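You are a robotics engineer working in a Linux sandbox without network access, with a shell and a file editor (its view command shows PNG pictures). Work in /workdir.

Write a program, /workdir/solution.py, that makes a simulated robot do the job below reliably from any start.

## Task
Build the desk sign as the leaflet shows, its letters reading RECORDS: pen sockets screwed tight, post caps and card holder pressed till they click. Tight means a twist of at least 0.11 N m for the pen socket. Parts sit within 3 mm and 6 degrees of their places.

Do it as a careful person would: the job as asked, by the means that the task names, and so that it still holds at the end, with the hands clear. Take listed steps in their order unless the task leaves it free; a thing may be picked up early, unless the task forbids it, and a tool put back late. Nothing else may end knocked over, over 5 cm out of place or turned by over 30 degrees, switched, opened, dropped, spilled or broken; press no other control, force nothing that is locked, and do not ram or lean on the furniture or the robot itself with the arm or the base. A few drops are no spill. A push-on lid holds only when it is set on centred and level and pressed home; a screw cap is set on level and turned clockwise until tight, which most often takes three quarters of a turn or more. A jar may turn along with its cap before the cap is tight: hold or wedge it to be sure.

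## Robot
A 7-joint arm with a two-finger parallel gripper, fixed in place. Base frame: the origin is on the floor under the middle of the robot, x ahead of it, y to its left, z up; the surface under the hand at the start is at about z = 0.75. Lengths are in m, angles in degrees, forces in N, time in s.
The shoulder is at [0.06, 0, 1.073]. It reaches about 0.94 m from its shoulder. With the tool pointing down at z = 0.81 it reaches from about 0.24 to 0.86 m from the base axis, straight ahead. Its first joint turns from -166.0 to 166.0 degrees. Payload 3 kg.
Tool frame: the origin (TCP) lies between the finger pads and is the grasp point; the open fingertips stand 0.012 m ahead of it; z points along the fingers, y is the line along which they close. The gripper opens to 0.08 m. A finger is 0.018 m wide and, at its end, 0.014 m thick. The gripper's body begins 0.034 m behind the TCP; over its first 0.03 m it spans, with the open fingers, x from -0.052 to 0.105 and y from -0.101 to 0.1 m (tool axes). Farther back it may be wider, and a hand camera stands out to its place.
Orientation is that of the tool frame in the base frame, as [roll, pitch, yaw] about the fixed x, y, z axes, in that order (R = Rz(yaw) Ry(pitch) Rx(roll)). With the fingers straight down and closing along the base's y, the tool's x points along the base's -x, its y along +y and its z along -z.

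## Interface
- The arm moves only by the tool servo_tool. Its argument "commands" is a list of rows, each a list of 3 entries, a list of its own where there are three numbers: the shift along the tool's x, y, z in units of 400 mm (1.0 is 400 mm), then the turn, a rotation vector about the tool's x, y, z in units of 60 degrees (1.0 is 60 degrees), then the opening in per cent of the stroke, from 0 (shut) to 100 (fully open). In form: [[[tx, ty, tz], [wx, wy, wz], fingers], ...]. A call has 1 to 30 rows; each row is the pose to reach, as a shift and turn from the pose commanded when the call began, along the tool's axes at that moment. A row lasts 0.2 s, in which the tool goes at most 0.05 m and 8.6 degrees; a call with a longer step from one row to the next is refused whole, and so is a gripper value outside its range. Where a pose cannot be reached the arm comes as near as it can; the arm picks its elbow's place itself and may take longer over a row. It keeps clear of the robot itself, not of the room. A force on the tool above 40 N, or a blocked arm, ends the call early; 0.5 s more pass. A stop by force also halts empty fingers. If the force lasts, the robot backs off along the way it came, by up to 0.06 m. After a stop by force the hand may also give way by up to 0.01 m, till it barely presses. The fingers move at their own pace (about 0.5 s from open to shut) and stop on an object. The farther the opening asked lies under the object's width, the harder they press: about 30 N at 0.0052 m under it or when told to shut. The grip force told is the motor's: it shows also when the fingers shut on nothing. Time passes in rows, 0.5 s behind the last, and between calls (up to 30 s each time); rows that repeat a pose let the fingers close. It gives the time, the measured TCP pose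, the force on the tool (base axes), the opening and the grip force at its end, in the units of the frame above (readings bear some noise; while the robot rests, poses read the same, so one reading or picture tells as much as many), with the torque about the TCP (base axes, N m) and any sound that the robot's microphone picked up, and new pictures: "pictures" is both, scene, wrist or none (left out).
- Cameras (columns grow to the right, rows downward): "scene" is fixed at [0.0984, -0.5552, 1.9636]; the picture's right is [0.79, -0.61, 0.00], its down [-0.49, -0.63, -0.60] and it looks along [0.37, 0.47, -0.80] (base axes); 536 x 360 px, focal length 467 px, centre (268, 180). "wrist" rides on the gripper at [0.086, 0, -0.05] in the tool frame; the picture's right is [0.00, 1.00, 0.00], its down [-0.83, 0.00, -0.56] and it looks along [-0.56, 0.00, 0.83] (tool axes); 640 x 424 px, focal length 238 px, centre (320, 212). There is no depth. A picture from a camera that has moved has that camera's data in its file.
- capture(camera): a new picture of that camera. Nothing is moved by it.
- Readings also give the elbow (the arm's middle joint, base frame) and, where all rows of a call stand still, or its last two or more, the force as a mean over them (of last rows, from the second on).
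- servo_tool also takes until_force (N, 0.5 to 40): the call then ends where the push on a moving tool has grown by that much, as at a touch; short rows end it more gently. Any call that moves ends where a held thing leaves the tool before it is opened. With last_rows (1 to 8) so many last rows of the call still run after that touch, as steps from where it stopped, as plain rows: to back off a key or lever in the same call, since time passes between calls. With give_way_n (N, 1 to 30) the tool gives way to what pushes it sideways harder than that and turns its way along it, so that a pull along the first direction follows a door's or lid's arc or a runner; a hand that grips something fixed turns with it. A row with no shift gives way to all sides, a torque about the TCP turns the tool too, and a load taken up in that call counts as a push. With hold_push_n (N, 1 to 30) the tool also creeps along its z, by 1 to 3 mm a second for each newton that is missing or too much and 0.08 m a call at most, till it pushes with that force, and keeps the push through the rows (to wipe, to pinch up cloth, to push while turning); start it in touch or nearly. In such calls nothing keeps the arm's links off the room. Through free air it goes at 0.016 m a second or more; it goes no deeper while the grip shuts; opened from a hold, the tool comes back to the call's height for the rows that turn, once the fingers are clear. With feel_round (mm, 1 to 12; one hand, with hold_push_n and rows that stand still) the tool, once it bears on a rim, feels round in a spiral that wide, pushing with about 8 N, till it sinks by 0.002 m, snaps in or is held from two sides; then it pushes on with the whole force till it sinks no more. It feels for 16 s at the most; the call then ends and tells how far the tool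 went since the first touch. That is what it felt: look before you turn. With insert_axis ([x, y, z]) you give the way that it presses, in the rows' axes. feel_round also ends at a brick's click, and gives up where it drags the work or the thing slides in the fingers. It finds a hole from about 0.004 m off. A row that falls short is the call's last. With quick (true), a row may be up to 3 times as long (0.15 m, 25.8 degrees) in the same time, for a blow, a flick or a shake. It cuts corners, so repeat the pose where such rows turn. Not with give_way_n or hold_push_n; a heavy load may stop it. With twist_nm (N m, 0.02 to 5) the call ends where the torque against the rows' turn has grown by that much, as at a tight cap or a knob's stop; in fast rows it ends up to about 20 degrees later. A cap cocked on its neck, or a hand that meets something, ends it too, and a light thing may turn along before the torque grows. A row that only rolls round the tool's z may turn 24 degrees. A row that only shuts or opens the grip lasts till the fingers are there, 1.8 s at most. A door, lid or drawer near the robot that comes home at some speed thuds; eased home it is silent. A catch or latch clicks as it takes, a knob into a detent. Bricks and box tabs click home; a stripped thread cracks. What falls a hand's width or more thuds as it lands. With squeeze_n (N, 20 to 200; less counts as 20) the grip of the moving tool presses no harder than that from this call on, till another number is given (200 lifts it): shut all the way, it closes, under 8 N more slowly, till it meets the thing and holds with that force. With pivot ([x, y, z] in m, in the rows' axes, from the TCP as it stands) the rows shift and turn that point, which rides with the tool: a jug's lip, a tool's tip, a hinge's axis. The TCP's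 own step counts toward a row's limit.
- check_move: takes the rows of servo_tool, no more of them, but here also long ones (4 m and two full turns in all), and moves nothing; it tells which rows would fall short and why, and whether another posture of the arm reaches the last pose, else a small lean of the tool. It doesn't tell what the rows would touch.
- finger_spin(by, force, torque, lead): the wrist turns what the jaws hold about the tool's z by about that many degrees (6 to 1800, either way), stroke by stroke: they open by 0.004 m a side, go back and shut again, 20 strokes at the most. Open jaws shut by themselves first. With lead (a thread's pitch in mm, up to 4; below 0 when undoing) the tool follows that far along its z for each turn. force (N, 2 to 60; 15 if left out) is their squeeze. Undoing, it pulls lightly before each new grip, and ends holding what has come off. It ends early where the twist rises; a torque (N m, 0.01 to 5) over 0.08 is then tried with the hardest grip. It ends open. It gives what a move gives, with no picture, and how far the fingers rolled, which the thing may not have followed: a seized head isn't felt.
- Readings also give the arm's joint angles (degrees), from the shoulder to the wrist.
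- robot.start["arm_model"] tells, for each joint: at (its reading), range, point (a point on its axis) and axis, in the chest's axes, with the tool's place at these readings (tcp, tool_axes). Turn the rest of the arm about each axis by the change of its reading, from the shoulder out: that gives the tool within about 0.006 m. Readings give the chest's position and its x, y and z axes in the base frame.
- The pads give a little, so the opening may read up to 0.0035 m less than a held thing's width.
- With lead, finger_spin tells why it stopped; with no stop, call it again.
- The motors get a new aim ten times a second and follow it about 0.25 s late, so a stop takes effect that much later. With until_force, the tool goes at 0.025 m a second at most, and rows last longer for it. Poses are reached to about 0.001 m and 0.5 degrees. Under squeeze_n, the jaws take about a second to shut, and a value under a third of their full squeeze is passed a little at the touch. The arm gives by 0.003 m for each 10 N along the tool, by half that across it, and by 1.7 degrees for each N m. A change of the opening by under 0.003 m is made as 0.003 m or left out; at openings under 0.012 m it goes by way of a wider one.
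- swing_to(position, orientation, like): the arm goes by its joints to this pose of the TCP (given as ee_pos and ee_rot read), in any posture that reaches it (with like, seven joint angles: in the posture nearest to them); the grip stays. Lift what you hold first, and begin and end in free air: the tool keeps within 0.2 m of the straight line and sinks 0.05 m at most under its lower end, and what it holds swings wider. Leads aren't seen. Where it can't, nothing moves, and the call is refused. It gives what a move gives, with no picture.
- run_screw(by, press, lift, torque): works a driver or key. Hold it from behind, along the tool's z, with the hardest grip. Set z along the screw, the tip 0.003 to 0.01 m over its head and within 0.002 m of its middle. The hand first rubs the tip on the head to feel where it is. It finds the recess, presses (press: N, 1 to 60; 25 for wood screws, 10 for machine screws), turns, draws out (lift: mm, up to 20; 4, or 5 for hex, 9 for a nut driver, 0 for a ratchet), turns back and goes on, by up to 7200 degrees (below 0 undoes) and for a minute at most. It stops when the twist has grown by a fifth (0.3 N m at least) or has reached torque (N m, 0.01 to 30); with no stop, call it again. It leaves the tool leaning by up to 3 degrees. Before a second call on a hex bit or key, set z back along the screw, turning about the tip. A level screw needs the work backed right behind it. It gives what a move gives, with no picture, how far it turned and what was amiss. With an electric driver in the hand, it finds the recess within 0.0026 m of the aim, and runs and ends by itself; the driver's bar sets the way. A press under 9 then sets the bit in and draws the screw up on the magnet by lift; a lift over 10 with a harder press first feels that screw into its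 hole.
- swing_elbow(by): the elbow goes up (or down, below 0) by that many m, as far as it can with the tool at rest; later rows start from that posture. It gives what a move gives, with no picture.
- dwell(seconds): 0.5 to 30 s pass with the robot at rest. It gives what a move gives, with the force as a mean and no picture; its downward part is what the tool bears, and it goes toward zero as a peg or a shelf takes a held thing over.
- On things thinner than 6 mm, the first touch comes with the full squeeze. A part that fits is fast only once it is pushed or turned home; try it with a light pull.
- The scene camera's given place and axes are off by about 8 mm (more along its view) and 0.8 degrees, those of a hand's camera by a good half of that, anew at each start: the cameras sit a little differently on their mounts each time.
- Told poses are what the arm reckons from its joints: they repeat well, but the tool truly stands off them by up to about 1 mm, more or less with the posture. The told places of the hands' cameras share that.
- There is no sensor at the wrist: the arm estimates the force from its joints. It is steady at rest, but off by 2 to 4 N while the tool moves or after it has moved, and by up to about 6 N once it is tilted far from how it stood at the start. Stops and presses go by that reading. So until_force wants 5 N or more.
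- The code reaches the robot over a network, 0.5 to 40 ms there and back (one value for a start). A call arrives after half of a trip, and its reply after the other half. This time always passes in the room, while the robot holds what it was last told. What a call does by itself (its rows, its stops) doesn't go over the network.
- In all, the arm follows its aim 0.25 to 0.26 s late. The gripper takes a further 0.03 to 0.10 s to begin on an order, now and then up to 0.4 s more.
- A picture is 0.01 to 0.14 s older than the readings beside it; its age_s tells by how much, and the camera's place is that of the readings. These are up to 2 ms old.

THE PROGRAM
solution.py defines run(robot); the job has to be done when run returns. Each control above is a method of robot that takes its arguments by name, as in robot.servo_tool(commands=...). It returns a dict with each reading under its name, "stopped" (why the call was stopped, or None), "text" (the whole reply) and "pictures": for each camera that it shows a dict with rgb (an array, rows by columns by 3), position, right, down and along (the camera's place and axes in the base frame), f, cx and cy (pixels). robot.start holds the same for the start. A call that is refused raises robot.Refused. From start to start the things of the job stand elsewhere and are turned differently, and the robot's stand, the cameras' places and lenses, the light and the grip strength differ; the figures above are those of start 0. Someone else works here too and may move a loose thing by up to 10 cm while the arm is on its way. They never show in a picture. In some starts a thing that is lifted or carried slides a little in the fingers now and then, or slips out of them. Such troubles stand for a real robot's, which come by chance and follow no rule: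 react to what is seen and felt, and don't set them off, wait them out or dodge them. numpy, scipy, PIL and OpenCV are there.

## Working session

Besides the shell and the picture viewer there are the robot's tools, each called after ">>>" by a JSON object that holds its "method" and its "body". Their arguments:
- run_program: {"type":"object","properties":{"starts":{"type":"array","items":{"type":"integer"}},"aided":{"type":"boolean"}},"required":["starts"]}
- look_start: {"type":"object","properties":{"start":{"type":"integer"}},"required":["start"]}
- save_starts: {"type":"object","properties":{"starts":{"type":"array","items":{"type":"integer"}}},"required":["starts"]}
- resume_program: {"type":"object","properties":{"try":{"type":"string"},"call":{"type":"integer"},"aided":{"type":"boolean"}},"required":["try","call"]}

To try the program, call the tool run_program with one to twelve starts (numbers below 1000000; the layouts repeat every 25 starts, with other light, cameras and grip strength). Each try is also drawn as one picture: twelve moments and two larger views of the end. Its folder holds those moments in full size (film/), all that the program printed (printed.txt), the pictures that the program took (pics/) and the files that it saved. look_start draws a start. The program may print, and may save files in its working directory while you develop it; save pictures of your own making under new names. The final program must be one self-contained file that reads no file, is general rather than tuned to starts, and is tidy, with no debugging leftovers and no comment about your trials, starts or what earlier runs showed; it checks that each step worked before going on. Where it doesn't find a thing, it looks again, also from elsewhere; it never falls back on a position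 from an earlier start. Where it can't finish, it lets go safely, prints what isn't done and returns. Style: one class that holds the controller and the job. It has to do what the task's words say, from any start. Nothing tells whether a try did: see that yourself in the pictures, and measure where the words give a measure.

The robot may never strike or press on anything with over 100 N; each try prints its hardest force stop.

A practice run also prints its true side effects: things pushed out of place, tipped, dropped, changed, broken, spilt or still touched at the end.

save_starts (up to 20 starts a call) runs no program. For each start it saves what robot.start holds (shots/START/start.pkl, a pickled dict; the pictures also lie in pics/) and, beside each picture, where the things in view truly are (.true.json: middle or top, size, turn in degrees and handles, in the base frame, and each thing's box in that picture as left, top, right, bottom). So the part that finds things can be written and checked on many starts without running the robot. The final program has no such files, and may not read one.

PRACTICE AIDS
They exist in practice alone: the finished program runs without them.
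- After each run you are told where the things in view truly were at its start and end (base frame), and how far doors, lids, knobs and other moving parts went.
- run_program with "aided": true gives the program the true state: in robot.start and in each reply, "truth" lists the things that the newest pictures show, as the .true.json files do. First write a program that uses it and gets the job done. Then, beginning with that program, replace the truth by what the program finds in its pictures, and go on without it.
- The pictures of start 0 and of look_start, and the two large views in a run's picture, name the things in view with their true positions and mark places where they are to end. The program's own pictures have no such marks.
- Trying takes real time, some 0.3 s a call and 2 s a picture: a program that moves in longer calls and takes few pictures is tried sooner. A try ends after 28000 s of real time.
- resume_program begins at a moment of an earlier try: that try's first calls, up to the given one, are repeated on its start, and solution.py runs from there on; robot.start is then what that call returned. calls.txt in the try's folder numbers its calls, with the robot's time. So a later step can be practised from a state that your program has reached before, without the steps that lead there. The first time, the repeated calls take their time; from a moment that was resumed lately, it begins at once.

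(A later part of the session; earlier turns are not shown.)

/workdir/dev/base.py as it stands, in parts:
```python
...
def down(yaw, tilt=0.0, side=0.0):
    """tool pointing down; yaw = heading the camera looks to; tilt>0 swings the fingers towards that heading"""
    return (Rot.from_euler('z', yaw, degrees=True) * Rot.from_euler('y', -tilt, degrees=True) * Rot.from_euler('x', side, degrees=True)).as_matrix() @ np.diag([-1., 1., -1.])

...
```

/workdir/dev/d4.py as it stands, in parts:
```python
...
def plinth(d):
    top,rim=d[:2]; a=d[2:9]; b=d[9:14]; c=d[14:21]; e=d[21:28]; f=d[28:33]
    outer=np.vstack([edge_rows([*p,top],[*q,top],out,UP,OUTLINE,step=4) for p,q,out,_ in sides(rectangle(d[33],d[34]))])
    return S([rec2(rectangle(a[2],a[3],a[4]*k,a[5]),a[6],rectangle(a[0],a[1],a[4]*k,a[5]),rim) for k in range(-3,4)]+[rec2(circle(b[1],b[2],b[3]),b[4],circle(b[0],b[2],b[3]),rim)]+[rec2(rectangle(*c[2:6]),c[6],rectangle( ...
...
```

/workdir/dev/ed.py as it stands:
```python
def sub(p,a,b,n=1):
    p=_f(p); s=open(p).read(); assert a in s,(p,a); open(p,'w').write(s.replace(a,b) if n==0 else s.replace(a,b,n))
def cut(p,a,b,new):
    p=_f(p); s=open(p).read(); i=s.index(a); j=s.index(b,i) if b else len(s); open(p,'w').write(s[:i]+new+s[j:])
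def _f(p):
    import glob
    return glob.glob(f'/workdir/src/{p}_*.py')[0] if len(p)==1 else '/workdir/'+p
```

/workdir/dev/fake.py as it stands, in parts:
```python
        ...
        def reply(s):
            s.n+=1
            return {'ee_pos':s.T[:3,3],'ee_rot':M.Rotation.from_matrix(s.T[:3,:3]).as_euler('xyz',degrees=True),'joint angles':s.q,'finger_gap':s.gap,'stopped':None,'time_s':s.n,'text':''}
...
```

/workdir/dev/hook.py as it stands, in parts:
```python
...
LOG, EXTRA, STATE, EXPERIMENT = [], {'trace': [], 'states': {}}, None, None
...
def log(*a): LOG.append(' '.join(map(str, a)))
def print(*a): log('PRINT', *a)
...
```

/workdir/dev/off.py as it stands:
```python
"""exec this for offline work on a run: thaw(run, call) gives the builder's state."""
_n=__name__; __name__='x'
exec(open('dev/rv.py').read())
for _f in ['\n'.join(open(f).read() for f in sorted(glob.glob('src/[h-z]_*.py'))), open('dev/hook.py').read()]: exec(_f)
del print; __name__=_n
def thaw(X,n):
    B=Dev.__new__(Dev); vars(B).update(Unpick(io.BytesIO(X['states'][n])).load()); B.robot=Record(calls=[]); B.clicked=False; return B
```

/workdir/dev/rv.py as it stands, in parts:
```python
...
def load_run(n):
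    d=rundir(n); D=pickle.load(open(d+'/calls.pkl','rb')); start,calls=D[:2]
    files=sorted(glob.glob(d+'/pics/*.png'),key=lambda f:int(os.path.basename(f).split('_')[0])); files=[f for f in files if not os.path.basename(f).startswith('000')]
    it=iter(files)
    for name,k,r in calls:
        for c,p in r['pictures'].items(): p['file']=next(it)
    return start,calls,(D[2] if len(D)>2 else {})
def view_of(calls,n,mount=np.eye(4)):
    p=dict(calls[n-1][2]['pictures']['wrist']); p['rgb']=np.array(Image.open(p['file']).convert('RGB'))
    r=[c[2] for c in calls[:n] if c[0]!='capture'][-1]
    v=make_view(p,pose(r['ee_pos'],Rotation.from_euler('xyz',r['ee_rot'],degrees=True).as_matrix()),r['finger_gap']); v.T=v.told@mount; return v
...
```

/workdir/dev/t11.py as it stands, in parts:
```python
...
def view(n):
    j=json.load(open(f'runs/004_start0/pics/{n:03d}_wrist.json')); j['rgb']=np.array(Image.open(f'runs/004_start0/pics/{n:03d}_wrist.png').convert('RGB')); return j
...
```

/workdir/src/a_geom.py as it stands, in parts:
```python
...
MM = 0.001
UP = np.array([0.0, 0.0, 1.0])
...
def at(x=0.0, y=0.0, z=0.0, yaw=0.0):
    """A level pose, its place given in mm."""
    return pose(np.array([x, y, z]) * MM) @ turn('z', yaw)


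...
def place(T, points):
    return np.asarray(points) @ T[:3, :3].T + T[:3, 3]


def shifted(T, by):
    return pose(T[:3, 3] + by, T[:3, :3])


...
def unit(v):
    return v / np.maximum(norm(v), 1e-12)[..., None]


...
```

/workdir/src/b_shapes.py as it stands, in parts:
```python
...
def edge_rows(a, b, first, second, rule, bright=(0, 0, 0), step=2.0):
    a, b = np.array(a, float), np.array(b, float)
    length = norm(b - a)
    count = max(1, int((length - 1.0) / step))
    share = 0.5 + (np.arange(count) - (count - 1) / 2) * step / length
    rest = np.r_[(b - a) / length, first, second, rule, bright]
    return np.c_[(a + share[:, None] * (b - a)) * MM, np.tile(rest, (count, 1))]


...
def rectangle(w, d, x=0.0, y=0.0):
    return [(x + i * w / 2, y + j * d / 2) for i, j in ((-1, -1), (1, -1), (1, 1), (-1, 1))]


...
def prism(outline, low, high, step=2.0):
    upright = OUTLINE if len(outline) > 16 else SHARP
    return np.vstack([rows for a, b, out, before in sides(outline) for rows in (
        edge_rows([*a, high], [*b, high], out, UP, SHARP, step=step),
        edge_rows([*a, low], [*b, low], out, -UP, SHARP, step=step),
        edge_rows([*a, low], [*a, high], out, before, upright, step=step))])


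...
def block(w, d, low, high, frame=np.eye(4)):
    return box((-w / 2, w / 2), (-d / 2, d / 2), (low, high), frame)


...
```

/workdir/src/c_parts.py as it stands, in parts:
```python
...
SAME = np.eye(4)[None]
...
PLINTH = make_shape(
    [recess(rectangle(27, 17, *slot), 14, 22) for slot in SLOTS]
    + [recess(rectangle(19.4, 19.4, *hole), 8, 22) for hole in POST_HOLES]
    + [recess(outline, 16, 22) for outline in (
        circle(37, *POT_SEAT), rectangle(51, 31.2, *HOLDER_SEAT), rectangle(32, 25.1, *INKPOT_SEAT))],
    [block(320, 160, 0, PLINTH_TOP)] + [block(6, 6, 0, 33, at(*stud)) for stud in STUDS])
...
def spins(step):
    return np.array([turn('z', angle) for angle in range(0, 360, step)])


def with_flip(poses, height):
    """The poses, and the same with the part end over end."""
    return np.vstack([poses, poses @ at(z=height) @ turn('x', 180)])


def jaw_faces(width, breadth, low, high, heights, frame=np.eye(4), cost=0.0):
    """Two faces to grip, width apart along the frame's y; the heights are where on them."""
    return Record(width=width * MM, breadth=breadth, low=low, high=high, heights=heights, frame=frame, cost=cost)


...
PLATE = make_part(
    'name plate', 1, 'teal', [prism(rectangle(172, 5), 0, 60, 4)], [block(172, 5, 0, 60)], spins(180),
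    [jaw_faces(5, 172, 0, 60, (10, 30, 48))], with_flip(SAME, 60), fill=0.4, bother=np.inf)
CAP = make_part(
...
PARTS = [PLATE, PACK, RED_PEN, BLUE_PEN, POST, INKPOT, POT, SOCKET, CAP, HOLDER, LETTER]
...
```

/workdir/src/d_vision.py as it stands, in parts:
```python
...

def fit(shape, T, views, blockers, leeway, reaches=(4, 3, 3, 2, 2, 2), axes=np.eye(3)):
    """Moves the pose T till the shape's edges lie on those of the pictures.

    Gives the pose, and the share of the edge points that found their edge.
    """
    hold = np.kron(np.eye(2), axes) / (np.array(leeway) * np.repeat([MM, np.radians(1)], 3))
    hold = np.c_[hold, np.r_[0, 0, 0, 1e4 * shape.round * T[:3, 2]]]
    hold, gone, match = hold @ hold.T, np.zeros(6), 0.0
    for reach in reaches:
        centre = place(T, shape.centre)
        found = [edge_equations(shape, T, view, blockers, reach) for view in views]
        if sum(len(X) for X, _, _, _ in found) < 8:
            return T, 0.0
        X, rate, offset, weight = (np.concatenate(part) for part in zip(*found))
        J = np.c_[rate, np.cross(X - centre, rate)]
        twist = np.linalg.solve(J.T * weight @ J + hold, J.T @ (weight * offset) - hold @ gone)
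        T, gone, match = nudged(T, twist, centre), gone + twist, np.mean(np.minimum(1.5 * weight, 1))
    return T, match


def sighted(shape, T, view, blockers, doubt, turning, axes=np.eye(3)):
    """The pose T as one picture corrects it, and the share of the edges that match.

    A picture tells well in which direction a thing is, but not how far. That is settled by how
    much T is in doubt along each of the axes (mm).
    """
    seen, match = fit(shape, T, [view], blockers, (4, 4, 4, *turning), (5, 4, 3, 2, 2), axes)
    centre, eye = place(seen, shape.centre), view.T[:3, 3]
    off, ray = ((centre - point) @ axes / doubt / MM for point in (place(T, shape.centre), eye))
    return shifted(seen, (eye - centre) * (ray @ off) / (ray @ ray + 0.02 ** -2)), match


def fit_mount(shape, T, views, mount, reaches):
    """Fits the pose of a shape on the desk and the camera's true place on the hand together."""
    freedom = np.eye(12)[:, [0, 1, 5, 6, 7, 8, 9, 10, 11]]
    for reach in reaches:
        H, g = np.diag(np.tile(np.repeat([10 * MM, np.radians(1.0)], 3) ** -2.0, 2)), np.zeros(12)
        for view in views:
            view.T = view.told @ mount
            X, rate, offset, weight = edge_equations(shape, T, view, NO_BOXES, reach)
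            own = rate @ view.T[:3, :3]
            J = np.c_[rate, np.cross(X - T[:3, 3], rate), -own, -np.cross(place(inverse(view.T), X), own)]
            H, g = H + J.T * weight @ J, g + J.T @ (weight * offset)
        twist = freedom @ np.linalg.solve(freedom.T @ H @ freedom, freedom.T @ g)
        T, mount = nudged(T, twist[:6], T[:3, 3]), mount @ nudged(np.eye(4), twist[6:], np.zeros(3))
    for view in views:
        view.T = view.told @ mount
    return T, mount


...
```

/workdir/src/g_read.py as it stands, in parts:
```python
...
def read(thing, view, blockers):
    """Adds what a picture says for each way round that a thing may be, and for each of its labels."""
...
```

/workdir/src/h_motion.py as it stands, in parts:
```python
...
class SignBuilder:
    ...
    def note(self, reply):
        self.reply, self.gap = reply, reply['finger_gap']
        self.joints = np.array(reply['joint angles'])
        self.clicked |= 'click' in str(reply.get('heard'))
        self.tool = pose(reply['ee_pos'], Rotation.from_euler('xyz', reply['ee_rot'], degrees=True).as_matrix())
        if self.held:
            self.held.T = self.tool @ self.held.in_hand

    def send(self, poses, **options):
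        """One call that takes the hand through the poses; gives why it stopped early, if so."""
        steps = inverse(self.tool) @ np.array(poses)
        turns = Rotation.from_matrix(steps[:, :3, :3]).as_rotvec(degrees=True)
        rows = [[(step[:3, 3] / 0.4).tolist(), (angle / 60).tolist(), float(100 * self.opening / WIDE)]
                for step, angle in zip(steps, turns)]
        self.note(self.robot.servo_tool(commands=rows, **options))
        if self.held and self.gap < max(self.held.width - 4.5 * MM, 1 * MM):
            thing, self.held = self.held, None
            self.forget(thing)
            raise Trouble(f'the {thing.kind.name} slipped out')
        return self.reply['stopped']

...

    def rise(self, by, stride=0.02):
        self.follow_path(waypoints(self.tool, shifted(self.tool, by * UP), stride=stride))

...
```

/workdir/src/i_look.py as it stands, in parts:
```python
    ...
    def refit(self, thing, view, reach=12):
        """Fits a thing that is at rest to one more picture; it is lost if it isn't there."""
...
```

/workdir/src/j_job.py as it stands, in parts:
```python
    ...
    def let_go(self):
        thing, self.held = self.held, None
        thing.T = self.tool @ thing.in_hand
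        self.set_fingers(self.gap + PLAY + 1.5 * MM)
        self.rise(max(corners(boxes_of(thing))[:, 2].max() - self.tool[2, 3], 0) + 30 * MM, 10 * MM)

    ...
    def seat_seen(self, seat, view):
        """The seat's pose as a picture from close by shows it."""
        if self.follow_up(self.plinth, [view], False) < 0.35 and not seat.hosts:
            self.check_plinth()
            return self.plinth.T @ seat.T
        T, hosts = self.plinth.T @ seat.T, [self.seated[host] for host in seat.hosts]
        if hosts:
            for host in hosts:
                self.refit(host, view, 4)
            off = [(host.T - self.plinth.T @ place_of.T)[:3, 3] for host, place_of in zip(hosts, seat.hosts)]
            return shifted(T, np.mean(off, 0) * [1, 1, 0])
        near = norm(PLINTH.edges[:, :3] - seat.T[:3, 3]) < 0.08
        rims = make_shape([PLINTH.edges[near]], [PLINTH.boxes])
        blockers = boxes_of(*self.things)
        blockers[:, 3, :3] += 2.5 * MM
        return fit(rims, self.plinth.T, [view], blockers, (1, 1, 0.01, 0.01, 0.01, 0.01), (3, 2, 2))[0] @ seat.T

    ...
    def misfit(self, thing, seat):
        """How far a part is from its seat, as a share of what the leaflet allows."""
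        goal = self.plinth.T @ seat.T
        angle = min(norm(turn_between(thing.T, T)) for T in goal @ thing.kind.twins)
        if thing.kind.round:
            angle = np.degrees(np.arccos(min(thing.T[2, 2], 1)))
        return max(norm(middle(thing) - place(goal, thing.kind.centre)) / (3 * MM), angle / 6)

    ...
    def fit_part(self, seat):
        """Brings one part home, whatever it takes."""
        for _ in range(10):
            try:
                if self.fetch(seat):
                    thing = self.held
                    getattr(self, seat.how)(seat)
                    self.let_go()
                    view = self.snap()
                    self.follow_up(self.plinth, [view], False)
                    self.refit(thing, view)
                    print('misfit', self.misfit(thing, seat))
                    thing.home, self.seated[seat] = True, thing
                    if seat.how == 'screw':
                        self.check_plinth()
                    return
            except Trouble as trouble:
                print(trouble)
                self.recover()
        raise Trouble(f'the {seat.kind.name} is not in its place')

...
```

```bash
cd /workdir; cat > dev/lg.sh <<'EOF'
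#!/bin/bash
# lg.sh RUN FROMPATTERN [lines]
f=$(ls -d runs/$1*| head -1)/log.txt
awk -v p="$2" '$0~p{s=1} s' $f | grep -v "^  File\|^    [a-z(~]\|^        " | uniq | head -${3:-60} | cut -c1-${4:-170}
EOF
chmod +x dev/lg.sh; dev/lg.sh 015_start1 "STEP.*post  " 125
```

```text
STEP #227 post  
  TAKE #227 post   (-419.2 62.6 8.0 | 0.0 0.0 -1.4) tool (-419.2 62.6 69.0 | -180.0 0.0 -1.4) open 24 cost 0.1 home cpu 32
   refit #230 post 0.74 (-418.9 63.7 8.0 | 0.0 0.0 0.6) [0.3 1.2 -0.0 | 0.0 -0.0 2.0] [3.5 0. ]
     #232 servo_ until_for=9 z 69.4 F [0.5, -1.1, 0.5] gap 32.0  
   refit #233 post 0.74 (-418.9 63.7 8.0 | 0.0 0.0 0.6) [0.0 0.0 0.0 | 0.0 0.0 0.0] [3.5 0. ]
  OVER #235
   hold #238 0.54 [0.0 0.8 -1.1 | -0.1 -0.8 0.0]
   follow #238 plinth 0.73 [0.1 0.2 -0.0 | 0.0 -0.0 0.1]
   seat [-0.4 -0.3 -0.0 | 0.0 -0.0 -0.0]
     #241 servo_ until_for=7 z 69.3 F [-1.8, 0.1, 6.4] gap 18.0  
   inserted #241 [-0.1 0.2 1.0 | 0.2 0.1 -0.2]
   follow #244 plinth 0.72 [-0.1 -0.1 -0.0 | 0.0 -0.0 0.0]
   refit #244 post 0.70 (-88.2 57.4 9.0 | 0.2 0.1 -0.9) [1.2 0.0 -0.0 | -0.0 0.0 -0.2] [6.1 0. ]
PRINT misfit 0.4000346284167845
STEP #244 post  
  TAKE #244 post   (-364.0 62.7 8.0 | 0.0 0.0 0.3) tool (-364.0 62.6 69.0 | -180.0 0.0 0.3) open 24 cost 0.1 home cpu 33
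   refit #247 post 0.78 (-364.0 64.0 8.0 | 0.0 0.0 -0.1) [-0.0 1.3 -0.0 | -0.0 -0.0 -0.4] [ 3.5 -0.1]
     #249 servo_ until_for=9 z 69.2 F [-0.2, 1.2, 0.1] gap 32.0  
   refit #250 post 0.85 (-365.0 63.7 8.0 | 0.0 0.0 -0.1) [-1.0 -0.3 0.0 | 0.0 -0.0 0.0] [ 5.5 -0.1]
  OVER #253
   hold #257 0.73 [0.1 -0.9 -0.7 | -0.2 0.9 -0.0]
   follow #257 plinth 0.59 [0.7 -0.5 0.0 | -0.0 0.0 -0.0]
   seat [0.7 -0.1 0.0 | 0.0 -0.0 -0.0]
     #260 servo_ until_for=7 z 68.5 F [-1.6, 0.6, 1.7] gap 18.0 row 15: touch 
   inserted #260 [-0.3 0.2 0.8 | -0.1 0.1 0.0]
   follow #263 plinth 0.62 [0.2 0.2 -0.0 | 0.0 -0.0 -0.1]
   refit #263 post 0.77 (91.1 55.3 8.8 | 0.1 -0.1 178.6) [-0.5 -0.2 0.0 | -0.0 -0.0 -0.7] [ 7.6 -0.1]
PRINT misfit 0.28181964847644
STEP #263 name plate  
  TAKE #263 name plate None (-324.1 114.8 8.0 | 0.0 0.0 0.1) tool (-324.1 114.8 56.0 | -180.0 0.0 0.1) open 11 cost 0.1 home cpu 34
   refit #267 name plate 0.69 (-328.6 115.3 8.0 | 0.0 0.0 -0.3) [-4.5 0.5 0.0 | 0.0 -0.0 -0.4] [0. 0.]
     #269 servo_ until_for=9 z 55.3 F [-1.3, 0.0, 2.2] gap 19.0  
   refit #270 name plate 0.63 (-332.1 115.2 8.0 | 0.0 0.0 -0.3) [-3.5 -0.2 0.0 | -0.0 -0.0 0.0] [0. 0.]
  OVER #273
   hold #277 0.67 [6.0 1.8 5.9 | -0.6 -1.0 -0.6]
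   follow #277 plinth 0.71 [-0.4 -0.2 0.0 | 0.0 0.0 0.1]
   refit #277 post 0.70 (-87.7 57.0 9.0 | 0.2 0.1 -1.0) [0.0 0.0 0.0 | 0.0 0.0 0.0] [6.1 0. ]
   refit #277 post 0.88 (91.2 55.0 8.8 | 0.1 -0.1 179.2) [0.7 -0.2 -0.0 | 0.0 0.0 0.5] [ 7.6 -0.1]
   seat [0.6 -0.2 -0.0 | 0.0 0.0 0.0]
   hold #280 0.73 [-0.0 -0.4 -2.2 | 0.1 0.9 0.2]
   follow #280 plinth 0.68 [-0.3 0.2 0.0 | -0.0 0.0 0.0]
   refit #280 post 0.70 (-88.0 57.3 9.0 | 0.2 0.1 -1.0) [0.0 0.0 0.0 | 0.0 -0.0 0.0] [6.1 0. ]
   refit #280 post 0.52 (91.3 55.4 8.8 | 0.1 -0.1 179.3) [0.4 0.2 -0.0 | -0.0 0.0 0.1] [7.6 0.2]
   seat [0.8 -0.1 -0.0 | 0.0 -0.0 0.0]
     #282 servo_ until_for=7 z 107.3 F [-1.4, 0.6, 0.0] gap 5.0  
     #283 servo_ until_for=7 z 74.2 F [0.3, 1.7, -0.5] gap 5.0  
   inserted #283 [-1.1 0.3 -1.1 | 0.1 0.0 0.0]
   follow #286 plinth 0.60 [0.5 -0.0 0.0 | -0.0 0.0 -0.1]
   refit #286 name plate 0.95 (-0.5 56.8 22.9 | 0.1 0.0 -0.7) [-1.8 0.1 0.0 | 0.0 0.0 0.0] [0. 0.]
PRINT misfit 0.7847191118190975
STEP #286 post cap  
   refit #289 post cap 0.90 (-242.3 53.1 14.0 | 0.0 0.0 106.7) [0.1 -0.5 0.0 | 0.0 0.0 1.3] [ 0. -1.]
  TAKE #289 post cap   (-242.3 53.1 14.0 | 0.0 0.0 106.7) tool (-242.3 53.1 33.0 | -180.0 -0.0 -163.3) open 31 cost 1.3 home cpu 35
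   refit #293 post cap 0.85 (-243.0 53.3 14.0 | 0.0 0.0 107.2) [-0.7 0.2 0.0 | 0.0 0.0 0.5] [ 0.  -1.6]
     #295 servo_ until_for=9 z 33.0 F [1.0, 0.6, 0.7] gap 38.7  
   refit #296 post cap 0.90 (-243.1 52.9 14.0 | 0.0 0.0 105.6) [-0.1 -0.4 0.0 | -0.0 -0.0 -1.6] [ 0.  -2.2]
  OVER #299
   hold #301 0.80 [-0.0 -0.6 -0.5 | 0.2 -1.5 0.1]
   follow #301 plinth 0.72 [0.0 0.7 0.0 | -0.0 0.0 0.1]
   refit #301 post 0.91 (-88.9 58.6 9.0 | 0.2 0.1 -0.2) [-1.4 0.7 0.0 | -0.0 0.0 0.8] [ 6.1 -0.3]
   seat [-0.8 0.6 -0.0 | 0.0 0.0 -0.0]
     #304 servo_ until_for=7 z 108.2 F [0.1, -0.6, 3.1] gap 25.5 row 10: touch 
   inserted #304 [-0.7 0.7 1.8 | 0.0 -0.1 0.2]
     #305 servo_ hold_push=30 z 106.3 F [-4.0, -0.7, 29.6] gap 25.5  {'heard': 'snap'}
PRINT the arm fell short
  TAKE #309 post cap   (-90.3 61.5 87.9 | 0.4 -0.4 89.7) tool (-90.3 61.4 94.9 | -179.6 0.4 -0.3) open 31 cost 0.2 home cpu 35
   refit #313 post cap 0.87 (-88.5 57.2 87.9 | 0.4 -0.4 90.5) [1.8 -4.2 0.0 | -0.0 -0.0 0.8] [ 0. -3.]
     #315 servo_ until_for=9 z 95.1 F [0.3, 0.1, 1.7] gap 33.5  
   refit #316 post cap 0.84 (-88.1 57.3 87.9 | 0.4 -0.4 90.0) [0.3 0.1 -0.0 | -0.0 0.0 -0.5] [ 0.  -3.5]
  OVER #318
   hold #320 0.92 [0.1 1.2 0.0 | -0.0 -0.7 -0.2]
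   follow #320 plinth 0.61 [-0.3 -0.4 -0.0 | 0.0 -0.0 0.1]
   refit #320 post 0.51 (-90.9 57.3 9.0 | 0.2 0.1 -1.6) [-1.6 -0.7 0.0 | -0.0 -0.0 -1.5] [ 6.5 -0.3]
   seat [-2.4 -0.1 0.0 | 0.0 0.0 0.0]
     #323 servo_ until_for=7 z 95.6 F [1.4, -4.4, 3.1] gap 26.0  
   inserted #323 [0.2 0.2 0.1 | -0.1 -0.1 -0.3]
     #324 servo_ hold_push=30 z 95.1 F [-5.0, -4.4, 28.8] gap 26.0  
PRINT the arm fell short
  TAKE #328 post cap   (-91.0 59.7 87.6 | 0.1 -0.2 89.3) tool (-91.0 59.6 94.6 | -179.8 0.1 -0.7) open 31 cost 0.1 home cpu 36
   refit #330 post cap 0.81 (-89.3 57.6 87.6 | 0.1 -0.2 89.5) [1.7 -2.0 0.0 | 0.0 0.0 0.2] [ 0.  -4.6]
     #332 servo_ until_for=9 z 93.8 F [0.3, -0.2, 1.0] gap 34.0  
   refit #333 post cap 0.84 (-88.5 57.5 87.6 | 0.1 -0.2 89.3) [0.7 -0.2 -0.0 | 0.0 0.0 -0.2] [ 0.  -5.1]
  OVER #335
   hold #337 0.88 [0.1 1.3 0.0 | 0.0 -1.0 -0.2]
   follow #337 plinth 0.63 [-0.2 -0.1 -0.0 | 0.0 -0.0 -0.1]
   refit #337 post 0.63 (-92.8 57.1 9.0 | 0.2 0.1 -1.8) [-1.8 -0.3 0.0 | -0.0 0.0 -0.1] [ 7.2 -0.3]
   seat [-4.1 -0.4 0.0 | 0.0 0.0 0.0]
   hold #339 0.90 [0.3 -0.0 -0.4 | 0.0 0.0 -0.1]
   follow #339 plinth 0.62 [0.1 0.1 -0.0 | 0.0 -0.0 0.1]
   refit #339 post 0.55 (-96.5 57.8 9.0 | 0.2 0.1 -1.9) [-3.6 0.8 0.0 | 0.0 -0.0 -0.2] [ 7.4 -0.3]
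   seat [-7.8 0.4 0.0 | 0.0 0.0 -0.0]
   hold #341 0.91 [0.2 -0.0 -0.1 | 0.0 -0.0 -0.1]
   follow #341 plinth 0.54 [-0.0 0.2 -0.0 | 0.0 -0.0 -0.0]
   refit #341 post 0.45 (-100.0 58.0 9.0 | 0.2 0.1 -0.5) [-3.5 -0.1 0.0 | 0.0 0.0 1.5] [ 7.7 -0.3]
   seat [-11.3 0.3 0.0 | -0.0 -0.0 0.0]
PRINT the post cap does not come over its seat
   follow #351 plinth 0.59 [-0.1 -0.3 -0.0 | 0.0 -0.0 -0.1]
   follow #351 tray 0.73 [-0.2 -1.7 -0.0 | -0.0 0.0 -0.2]
   follow #351 tray 0.00 [0.0 0.0 0.0 | 0.0 0.0 0.0]
   follow #381 plinth 0.56 [-0.4 -0.5 -0.0 | 0.0 0.0 -0.3]
   follow #381 tray 0.61 [-0.3 0.4 -0.0 | -0.0 0.0 0.0]
   follow #381 tray 0.62 [0.7 -0.9 -0.0 | -0.0 -0.0 -0.1]
  SEEK #381 post cap 1 -> 1
  TAKE #381 post cap   (-405.2 154.7 0.0 | 0.0 0.0 95.3) tool (-405.2 154.7 19.0 | 180.0 -0.0 -84.7) open 31 cost 2.4 home cpu 44
   refit #384 post cap 0.88 (-405.3 154.7 0.0 | 0.0 0.0 95.6) [-0.1 -0.1 0.0 | 0.0 0.0 0.3] [ 0.  -1.3]
     #386 servo_ until_for=9 z 19.3 F [0.0, 0.4, 1.0] gap 39.0  
   refit #387 post cap 0.86 (-405.4 154.0 0.0 | 0.0 0.0 95.7) [-0.1 -0.6 0.0 | 0.0 0.0 0.1] [ 0.  -2.1]
  OVER #390
   hold #394 0.88 [-0.4 1.4 0.5 | 0.0 2.2 0.1]
   follow #394 plinth 0.55 [0.5 0.5 -0.0 | 0.0 -0.0 0.4]
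   refit #394 post 0.33 (-98.6 61.0 9.0 | 0.2 0.1 -1.3) [1.4 3.2 -0.0 | -0.0 -0.0 -0.8] [ 6.9 -0.3]
   seat [-9.9 3.5 0.0 | 0.0 -0.0 -0.0]
   hold #398 0.88 [-0.1 -0.1 -0.0 | -0.0 0.7 -0.0]
   follow #398 plinth 0.50 [-0.3 0.3 -0.0 | 0.0 -0.0 0.1]
   refit #398 post 0.43 (-97.4 65.3 9.0 | 0.2 0.1 1.9) [1.8 3.9 -0.0 | 0.0 0.0 3.0] [ 5.8 -0.3]
   seat [-8.2 7.4 -0.0 | 0.0 0.0 -0.0]
   hold #402 0.79 [-0.4 -0.2 -1.1 | -0.6 2.8 0.2]
   follow #402 plinth 0.50 [0.1 -0.3 -0.0 | 0.0 -0.0 -0.1]
   refit #402 post 0.35 (-96.6 66.8 9.0 | 0.2 0.1 -1.4) [1.2 1.1 -0.0 | 0.0 -0.0 -3.2] [ 4.9 -0.3]
   seat [-7.0 8.6 -0.0 | -0.0 0.0 0.0]
     #403 servo_  z 124.6 F [0.4, -0.9, 5.9] gap 25.7 row 2: the force on the tool passed its limit at 51 N (the readings are from after the stop) {'stops so far': '1, th
     #404 servo_  z 124.3 F [-1.6, -0.9, 17.7] gap 25.7  {'stops so far': '1, the hardest at 51 N'}
     #405 servo_ until_for=7 z 124.8 F [0.4, 0.2, 4.0] gap 25.7 row 5: touch {'stops so far': '1, the hardest at 51 N'}
     #406 servo_ hold_push=10 feel_roun=2.5 z 120.7 F [-4.2, -2.6, 9.4] gap 25.7  {'the tool went since the first touch': [-0.0008, 0.0006, -0.0039], 'stops so far': '1, 
     #407 servo_ until_for=7 z 121.0 F [-3.1, -1.3, 5.0] gap 25.7 row 5: touch {'stops so far': '1, the hardest at 51 N'}
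```

```bash
cd /workdir && dev/lg.sh 015_start7 "STEP.*name plate" 30
```

```text
STEP #215 name plate  
  TAKE #215 name plate None (-325.6 115.0 8.0 | 0.0 0.0 -0.0) tool (-325.5 115.0 56.0 | -180.0 0.0 -0.0) open 11 cost 0.1 home cpu 32
   refit #219 name plate 0.79 (-322.1 115.7 8.0 | 0.0 0.0 -0.2) [3.5 0.7 0.0 | -0.0 0.0 -0.2] [0. 0.]
     #221 servo_ until_for=9 z 54.9 F [-2.4, -0.1, -1.2] gap 19.1  
   refit #222 name plate 0.66 (-320.3 116.1 8.0 | 0.0 0.0 -0.3) [1.8 0.4 0.0 | 0.0 0.0 -0.1] [0. 0.]
  OVER #225
   hold #229 0.42 [0.2 -1.2 1.5 | 0.1 -1.7 0.2]
   follow #229 plinth 0.72 [0.1 0.1 0.0 | -0.0 0.0 0.0]
   refit #229 post 0.68 (-85.9 57.5 8.4 | 0.0 -0.1 -1.7) [0.0 0.0 0.0 | 0.0 0.0 -0.0] [5.8 0. ]
   refit #229 post 1.00 (92.8 53.6 8.3 | 0.2 0.1 178.8) [1.3 -0.2 0.0 | -0.0 0.0 0.5] [ 5.2 -0. ]
   seat [0.4 0.1 0.0 | -0.0 -0.0 -0.0]
     #232 servo_ until_for=7 z 144.0 F [-0.7, -0.7, -1.1] gap 5.1 row 8: touch 
     #233 servo_ hold_push=10 feel_roun=2.5 z 102.5 F [-1.1, -0.2, 0.5] gap 5.1 row 3: it sank and bears again, or is held from two sides {'the tool went since the first 
     #234 servo_ until_for=7 z 102.5 F [-0.6, -0.7, 1.1] gap 5.1 row 4: touch 
  OVER #235
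   hold #237 0.64 [0.9 0.3 3.3 | 0.0 -0.7 -0.5]
   follow #237 plinth 0.73 [-0.4 -0.3 0.0 | -0.0 0.0 0.0]
   refit #237 post 0.86 (-89.5 56.9 8.4 | 0.0 -0.1 -2.0) [-3.1 -0.2 -0.0 | 0.0 -0.0 -0.3] [5.8 0. ]
   refit #237 post 0.94 (92.3 53.3 8.3 | 0.2 0.1 178.3) [-0.1 0.0 -0.0 | 0.0 0.0 -0.6] [ 5.2 -0. ]
   seat [-1.1 0.0 -0.0 | 0.0 0.0 0.0]
   hold #239 0.66 [0.9 0.0 3.9 | -0.0 -1.2 0.0]
   follow #239 plinth 0.74 [0.1 0.2 0.0 | -0.0 0.0 0.0]
   refit #239 post 0.92 (-90.5 57.2 8.4 | 0.0 -0.1 -2.1) [-1.2 0.1 -0.0 | 0.0 -0.0 -0.1] [5.8 0. ]
   refit #239 post 1.00 (92.4 53.5 8.3 | 0.2 0.1 178.3) [-0.1 -0.0 -0.0 | -0.0 -0.0 0.1] [ 5.2 -0. ]
   seat [-1.8 0.1 -0.0 | 0.0 0.0 0.0]
   hold #241 0.65 [0.8 -0.0 2.7 | -0.0 -1.1 0.1]
   follow #241 plinth 0.73 [0.1 -0.1 0.0 | -0.0 0.0 -0.0]
   refit #241 post 0.86 (-92.0 57.1 8.4 | 0.0 -0.1 -2.3) [-1.7 -0.1 -0.0 | -0.0 -0.0 -0.2] [5.8 0. ]
   refit #241 post 0.94 (92.4 53.4 8.3 | 0.2 0.1 178.8) [-0.1 0.1 -0.0 | -0.0 -0.0 0.5] [ 5.2 -0. ]
   seat [-2.6 0.1 -0.0 | 0.0 0.0 -0.0]
```

```bash
cd /workdir && python dev/rv.py 015_start1 full=1 267 277 286 301; cat > /tmp/t.py <<'EOF'
exec(open('dev/off.py').read())
start,calls,X=load_run('015_start1')
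for n in range(303,310):
    name,k,r=calls[n-1]; print(n,name,np.round(k.get('commands',[[[0,0,0]]])[-1][0],4)*400,r.get('ee_pos'),r.get('ft_force'),r.get('finger_gap'))
print(calls[304][2]['text'])
EOF
python /tmp/t.py
```

```text
303 servo_tool [-0.16  0.08  0.48] [0.643, 0.0985, 0.8688] [-0.8, -0.1, 1.8] 0.0255
304 servo_tool [-0.28  0.   14.4 ] [0.6438, 0.0992, 0.8582] [0.1, -0.6, 3.1] 0.0255
305 servo_tool [0. 0. 0.] [0.6458, 0.0998, 0.8563] [-4.0, -0.7, 29.6] 0.0255
306 servo_tool [0. 0. 0.] [0.6458, 0.0996, 0.8565] [0.6, 0.3, 0.5] 0.0335
307 servo_tool [  0.68   0.12 -30.  ] [0.6431, 0.0993, 0.8714] [-0.1, -0.2, 0.0] 0.0335
308 servo_tool [0. 0. 0.] [0.6431, 0.0993, 0.8714] [0.0, -0.1, 0.0] 0.0395
309 servo_tool [  0.92   0.12 -40.  ] [0.6426, 0.0993, 0.9117] [-0.6, -0.6, 0.4] 0.0395
time_s: 662.3
ee_pos: [0.6458, 0.0998, 0.8563]
ee_rot: [179.4, -1.5, 89.9]
ft_force: [-4.0, -0.7, 29.6]
mean force: [-3.92, -0.79, 26.32]
torque: [-0.23, 0.32, 0.15]
finger_gap: 0.0255
finger_force: 28.5
joint angles: [19.1, 25.9, -9.7, 118.1, 9.5, 35.8, 92.9]
elbow: [0.2641, 0.056, 1.3221]
joints allow a turn about the tool's z of: [50.0, -340.0]
chest position: [-0.0007, -0.0001, 1.0729]
chest axes: [[1.0, 0.0, 0.0007], [0.0, 1.0, 0.0001], [-0.0007, -0.0001, 1.0]]
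heard: snap
```

View /workdir/v/a.png

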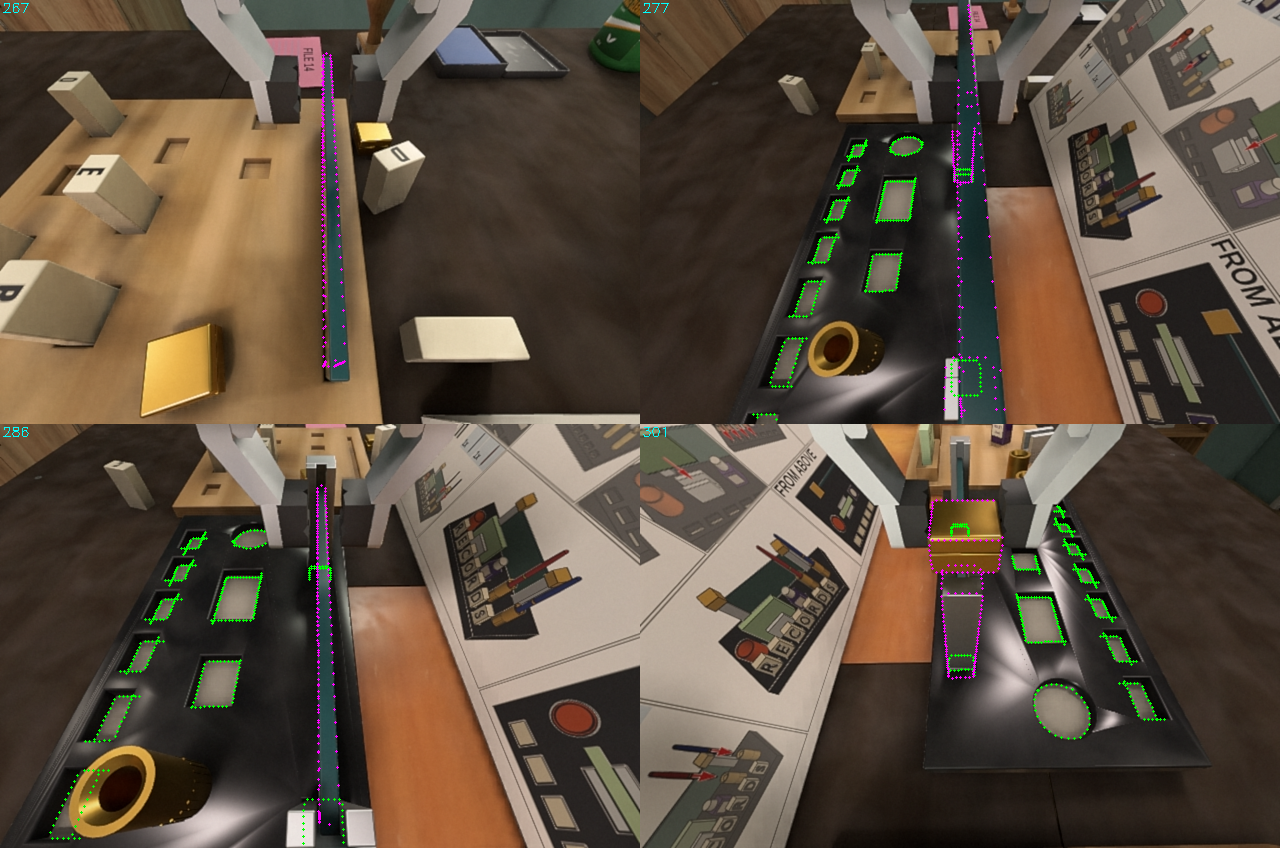

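```bash
cd /workdir && cat > /tmp/t.py <<'EOF'
exec(open('dev/off.py').read())
start,calls,X=load_run('015_start1')
for n in (306,307,325,326):
    name,k,r=calls[n-1]; print(n,[np.round(np.array(c[0])*400,1).tolist() for c in k['commands']],{a:b for a,b in r.items() if a not in('text','pictures','joint angles','elbow','chest position','chest axes')})
EOF
python /tmp/t.py
```

```text
306 [[0.0, 0.0, 0.0], [0.0, 0.0, 0.0]] {'stopped': None, 'time_s': 664.4, 'ee_pos': [0.6458, 0.0996, 0.8565], 'ee_rot': [179.8, -1.3, 89.9], 'ft_force': [0.6, 0.3, 0.5], 'mean force': [0.58, 0.26, 0.64], 'torque': [-0.24, 0.16, 0.12], 'finger_gap': 0.0335, 'finger_force': 0.0, "joints allow a turn about the tool's z of": [50.0, -340.0]}
307 [[0.2, 0.0, -7.5], [0.3, 0.1, -15.0], [0.5, 0.1, -22.5], [0.7, 0.1, -30.0], [0.7, 0.1, -30.0]] {'stopped': None, 'time_s': 665.9, 'ee_pos': [0.6431, 0.0993, 0.8714], 'ee_rot': [179.8, -1.3, 89.9], 'ft_force': [-0.1, -0.2, 0.0], 'torque': [-0.06, 0.12, 0.09], 'finger_gap': 0.0335, 'finger_force': 0.2, "joints allow a turn about the tool's z of": [50.0, -340.0]}
325 [[0.0, 0.0, 0.0], [0.0, 0.0, 0.0]] {'stopped': None, 'time_s': 692.3, 'ee_pos': [0.6446, 0.1009, 0.8455], 'ee_rot': [-179.8, -0.3, -90.8], 'ft_force': [0.0, -0.7, 0.8], 'mean force': [-0.02, -0.8, 0.85], 'torque': [-0.06, 0.05, 0.13], 'finger_gap': 0.034, 'finger_force': 0.1, "joints allow a turn about the tool's z of": [230.0, -160.0]}
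326 [[0.0, -0.0, -9.0], [0.1, -0.1, -18.1], [0.1, -0.1, -27.1], [0.2, -0.1, -36.1], [0.2, -0.1, -36.1]] {'stopped': None, 'time_s': 693.8, 'ee_pos': [0.6423, 0.1018, 0.8664], 'ee_rot': [-179.8, -0.3, -90.8], 'ft_force': [1.1, -0.1, 1.0], 'torque': [-0.18, 0.1, 0.05], 'finger_gap': 0.034, 'finger_force': 0.1, "joints allow a turn about the tool's z of": [230.0, -160.0]}
```

```bash
cd /workdir && cat > /tmp/e.py <<'EOF'
exec(open('dev/ed.py').read())
sub('d','''def fit(shape, T, views, blockers, leeway, reaches=(4, 3, 3, 2, 2, 2), axes=np.eye(3)):
    """Moves the pose T till the shape's edges lie on those of the pictures.
''','''def fit(shape, T, views, blockers, leeway, reaches=(4, 3, 3, 2, 2, 2), axes=np.eye(3), barred=np.zeros(3)):
    """Moves the pose T, but not along barred, till the shape's edges lie on those of the pictures.
''')
sub('d','''    hold = np.c_[hold, np.r_[0, 0, 0, 1e4 * shape.round * T[:3, 2]]]
''','''    hold = np.c_[hold, np.r_[0, 0, 0, 1e4 * shape.round * T[:3, 2]], np.r_[1e6 * barred, 0, 0, 0]]
''')
cut('d','''    seen, match = fit(shape, T, [view], blockers, (4, 4, 4, *turning)''','def fit_mount','''    sight = (place(T, shape.centre) - view.T[:3, 3]) @ axes
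    return fit(shape, T, [view], blockers, (4, 4, 4, *turning), (5, 4, 3, 2, 2), axes, axes @ unit(sight / np.square(doubt)))


''')
sub('c','''    'name plate', 1, 'teal', [prism(rectangle(172, 5), 0, 60, 4)], [block(172, 5, 0, 60)], spins(180),
    [jaw_faces(5, 172, 0, 60, (10, 30, 48))], with_flip(SAME, 60), fill=0.4, bother=np.inf)''',
'''    'name plate', 1, 'teal', [prism(rectangle(172, 5), 0, 60, 4)], [block(172, 5, 0, 60)], spins(180),
    [jaw_faces(5, 130, 0, 60, (10, 30, 48), at(-21))], with_flip(SAME, 60), fill=0.4, bother=np.inf)''')
sub('b','''    count = max(1, int((length - 1.0) / step))
''','''    step = step if length < 4.5 else min(step, length / 10)
    count = max(1, int((length - 1.0) / step))
''')
sub('h','''        self.clicked |= 'click' in str(reply.get('heard'))
''','''        self.clicked |= any(sound in str(reply.get('heard')) for sound in ('click', 'snap'))
''')
sub('h','''    def rise(self, by, stride=0.02):
''','''    def ease_off(self):
        """Takes back the push with which the hand bears down."""
        if self.reply['ft_force'][2] > 4:
            self.send([shifted(self.tool, 0.45 * MM * self.reply['ft_force'][2] * UP)] * 2)

    def rise(self, by, stride=0.02):
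        self.ease_off()
''')
sub('j','''        thing, self.held = self.held, None
        thing.T = self.tool @ thing.in_hand
        self.set_fingers''','''        self.ease_off()
        thing, self.held = self.held, None
        thing.T = self.tool @ thing.in_hand
        self.set_fingers''')
sub('j','''            off = [(host.T - self.plinth.T @ place_of.T)[:3, 3] for host, place_of in zip(hosts, seat.hosts)]
            return shifted(T, np.mean(off, 0) * [1, 1, 0])''','''            off = [(host.T - self.plinth.T @ place_of.T)[:3, 3] for host, place_of in zip(hosts, seat.hosts)]
            return shifted(T, np.clip(np.mean(off, 0), -MM, MM) * [1, 1, 0])''')
sub('j','''                    getattr(self, seat.how)(seat)
                    self.let_go()
''','''                    getattr(self, seat.how)(seat)
                    thing.home, self.seated[seat] = True, thing
                    self.let_go()
''')
sub('j','''                    print('misfit', self.misfit(thing, seat))
                    thing.home, self.seated[seat] = True, thing
''','''                    log('   misfit %.2f' % self.misfit(thing, seat))
''')
EOF
python /tmp/e.py; cat > /tmp/t.py <<'EOF'
exec(open('dev/off.py').read())
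print({k.name:len(k.edges) for k in PARTS}, len(PLINTH.edges))
for run,st,ns in (('015_start1',263,(267,270)),('015_start7',215,(219,222))):
    start,calls,X=load_run(run); B=thaw(X,st); t=[t for t in B.things if t.kind is PLATE][0]
    for n in ns: B.refit(t,view_of(calls,n,X['mount'])); print(LOG[-1])
EOF
python /tmp/t.py; dev/lg.sh 015_start1 "SURVEY" 100 | grep -v "follow\|hold\|seat \|refit"
```

```text
{'name plate': 256, 'card pack': 220, 'red pen': 1216, 'blue pen': 1216, 'post': 188, 'inkpot': 520, 'clip pot': 576, 'pen socket': 800, 'post cap': 132, 'card holder': 374, 'letter': 168} 952
   refit #0 name plate 0.69 (-324.1 115.3 8.0 | 0.0 0.0 -0.4) [-0.0 0.5 -0.0 | -0.0 -0.0 -0.5] [0. 0.]
   refit #0 name plate 0.58 (-324.8 115.5 8.0 | 0.0 0.0 -0.6) [-0.6 0.3 0.0 | -0.0 -0.0 -0.2] [0. 0.]
   refit #0 name plate 0.74 (-325.0 115.8 8.0 | 0.0 0.0 -0.3) [0.6 0.8 0.0 | 0.0 0.0 -0.2] [0. 0.]
   refit #0 name plate 0.72 (-324.9 116.2 8.0 | 0.0 0.0 -0.3) [0.1 0.4 0.0 | 0.0 0.0 -0.1] [0. 0.]
SURVEY #47 plinth [0.5841 0.0098 0.75  ] -89.9 ed pen:0.81 ue pen:0.81 d pack:0.80 letter:0.76 letter:0.72 letter:0.70 post:0.68 letter:0.62 post:0.39  plate:0.30 letter:
STEP #47 pen socket  
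  TAKE #51 pen socket   (306.4 42.1 24.9 | 90.0 -0.0 -97.2) tool (282.6 45.1 32.9 | -180.0 0.0 82.8) open 54 cost 12.6 aside cpu 20
     #56 servo_ until_for=9 z 33.1 F [0.1, -1.1, 0.5] gap 62.0  
     #64 servo_ until_for=6 z 19.3 F [-0.9, -1.3, 1.9] gap 47.8 row 11: touch 
  TAKE #67 pen socket   (423.2 -237.2 10.9 | 90.0 0.0 133.0) tool (451.0 -211.3 21.3 | 180.0 30.0 43.0) open 28 cost 6.9 aside cpu 21
     #72 servo_ until_for=9 z 20.7 F [-0.5, -1.0, 1.1] gap 35.7  
     #82 servo_ until_for=6 z 39.3 F [0.3, -0.7, -0.6] gap 21.7 row 8: touch 
  TAKE #85 pen socket   (439.7 -220.1 0.0 | 0.0 -0.0 -165.1) tool (439.7 -220.1 32.0 | 180.0 0.0 29.9) open 28 cost 0.1 home cpu 22
     #91 servo_ until_for=9 z 33.0 F [-0.2, 1.6, 1.2] gap 35.7  
  OVER #94
     #100 servo_ until_for=7 z 61.8 F [-0.5, -0.2, 2.5] gap 22.0 row 8: touch 
   inserted #100 [0.2 -0.6 4.9 | -0.2 0.1 -0.1]
     #101 finger by=1080 force=15 torque=0.16 lead=1.25 z 59.8 F [-0.4, 0.0, 0.3] gap 35.0  {'fingers rolled': 1080.0, 'strokes': 7}
     #102 finger by=1080 force=15 torque=0.16 lead=1.25 z 58.6 F [-0.4, -0.1, 1.4] gap 34.8 the twist at the wrist rose to the torque asked for {'fingers rolled': 351.0, 
PRINT misfit 0.36541940328338135
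STEP #107 pen socket  
  TAKE #114 pen socket   (291.1 188.4 10.9 | -90.0 -0.0 156.6) tool (281.7 159.3 24.1 | 166.1 -3.2 -93.0) open 39 cost 15.3 rough cpu 24
     #120 servo_ until_for=9 z 24.1 F [0.5, -1.8, 0.8] gap 47.8  
     #123 servo_  z 38.1 F [1.7, -1.4, 0.4] gap 0.0 row 3: the held thing left the tool 
PRINT the pen socket slipped out
  SEEK #132 pen socket 1 -> 0
  TAKE #138 pen socket   (275.1 185.2 10.9 | -90.0 -0.0 178.5) tool (274.9 153.6 18.6 | 175.3 -3.0 -87.5) open 30 cost 13.2 rough cpu 26
     #144 servo_ until_for=9 z 18.3 F [0.3, 0.2, 1.3] gap 38.0  
     #152 servo_ until_for=6 z 18.9 F [-1.2, 0.4, -0.2] gap 21.5 row 9: touch 
  TAKE #155 pen socket   (428.0 -198.2 10.9 | -90.0 -0.0 -150.2) tool (446.9 -231.2 21.3 | 180.0 30.0 -60.2) open 28 cost 6.9 aside cpu 27
     #160 servo_ until_for=9 z 20.7 F [0.0, -0.7, 1.0] gap 36.5  
     #167 servo_ until_for=6 z 39.8 F [0.1, -0.5, 1.8] gap 21.7 row 6: touch 
  TAKE #170 pen socket   (440.0 -219.8 -0.0 | 0.0 -0.0 -150.1) tool (440.0 -219.8 32.0 | 180.0 0.0 29.9) open 28 cost 0.1 home cpu 28
     #175 servo_ until_for=9 z 31.3 F [0.2, -0.3, 1.6] gap 35.7  
  OVER #178
PRINT the pen socket does not come over its seat
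     #195 servo_  z 200.6 F [-0.3, -0.7, -0.3] gap 28.0  {'heard': 'thud'}
  SEEK #204 pen socket 1 -> 0
  TAKE #204 pen socket   (0.1 -24.8 24.0 | 0.0 0.0 89.9) tool (0.1 -24.8 56.0 | 180.0 0.0 74.9) open 28 cost 0.1 home cpu 31
     #209 servo_ until_for=9 z 56.3 F [0.4, 0.4, 1.5] gap 36.0  
  OVER #212
     #218 servo_ until_for=7 z 65.1 F [-1.0, -1.2, 1.8] gap 23.0 row 7: touch 
     #220 servo_ until_for=7 z 60.6 F [-1.0, 0.7, 2.5] gap 23.0 row 4: touch 
   inserted #220 [-0.1 0.1 4.2 | -0.2 0.0 0.1]
     #221 finger by=1080 force=15 torque=0.16 lead=1.25 z 59.4 F [-0.3, -1.6, 1.1] gap 36.0  {'fingers rolled': 1080.0, 'strokes': 7}
     #222 finger by=1080 force=15 torque=0.16 lead=1.25 z 59.7 F [0.8, -0.6, 1.0] gap 36.0 the twist at the wrist rose to the torque asked for {'fingers rolled': 364.0, '
```

```bash
cd /workdir && dev/lg.sh 015_start1 "OVER #178" 20;  python dev/rv.py 015_start1 full=1 181 186
```

```text
  OVER #178
   hold #182 0.54 [0.2 0.4 0.3 | -0.8 1.1 0.0]
   follow #182 plinth 0.31 [0.0 0.0 0.0 | 0.0 0.0 0.0]
   follow #184 plinth 0.79 [-0.3 1.1 -0.0 | 0.0 -0.0 -0.0]
   seat [0.0 0.0 0.0 | 0.0 0.0 0.0]
   hold #187 0.53 [0.1 0.1 -0.2 | -0.5 -0.3 0.0]
   follow #187 plinth 0.27 [0.0 0.0 0.0 | 0.0 0.0 0.0]
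   follow #189 plinth 0.77 [-0.4 -0.2 -0.0 | -0.0 -0.0 0.0]
   seat [0.0 0.0 0.0 | 0.0 0.0 0.0]
   hold #192 0.62 [0.1 0.1 -0.1 | -0.4 -0.2 0.0]
   follow #192 plinth 0.31 [0.0 0.0 0.0 | 0.0 0.0 0.0]
   follow #194 plinth 0.78 [0.1 0.1 -0.0 | 0.0 -0.0 -0.0]
   seat [0.0 0.0 0.0 | 0.0 0.0 0.0]
PRINT the pen socket does not come over its seat
     #195 servo_  z 200.6 F [-0.3, -0.7, -0.3] gap 28.0  {'heard': 'thud'}
   follow #204 plinth 0.74 [0.2 -0.2 0.0 | -0.0 0.0 0.1]
   follow #204 tray 0.72 [0.4 -1.1 -0.0 | -0.0 0.0 0.1]
   follow #204 tray 0.71 [-1.1 0.3 -0.0 | -0.0 -0.0 0.1]
  SEEK #204 pen socket 1 -> 0
  TAKE #204 pen socket   (0.1 -24.8 24.0 | 0.0 0.0 89.9) tool (0.1 -24.8 56.0 | 180.0 0.0 74.9) open 28 cost 0.1 home cpu 31Traceback (most recent call last):
  File "/workdir/dev/rv.py", line 34, in <module>
    v=view_of(calls,n,X.get('mount',np.eye(4))); tr=[t for t in X.get('trace',[]) if t[0]==n]
  File "/workdir/dev/rv.py", line 16, in view_of
    p=dict(calls[n-1][2]['pictures']['wrist']); p['rgb']=np.array(Image.open(p['file']).convert('RGB'))
           ~~~~~~~~~~~~~~~~~~~~~~~~~^^^^^^^^^
KeyError: 'wrist'
```

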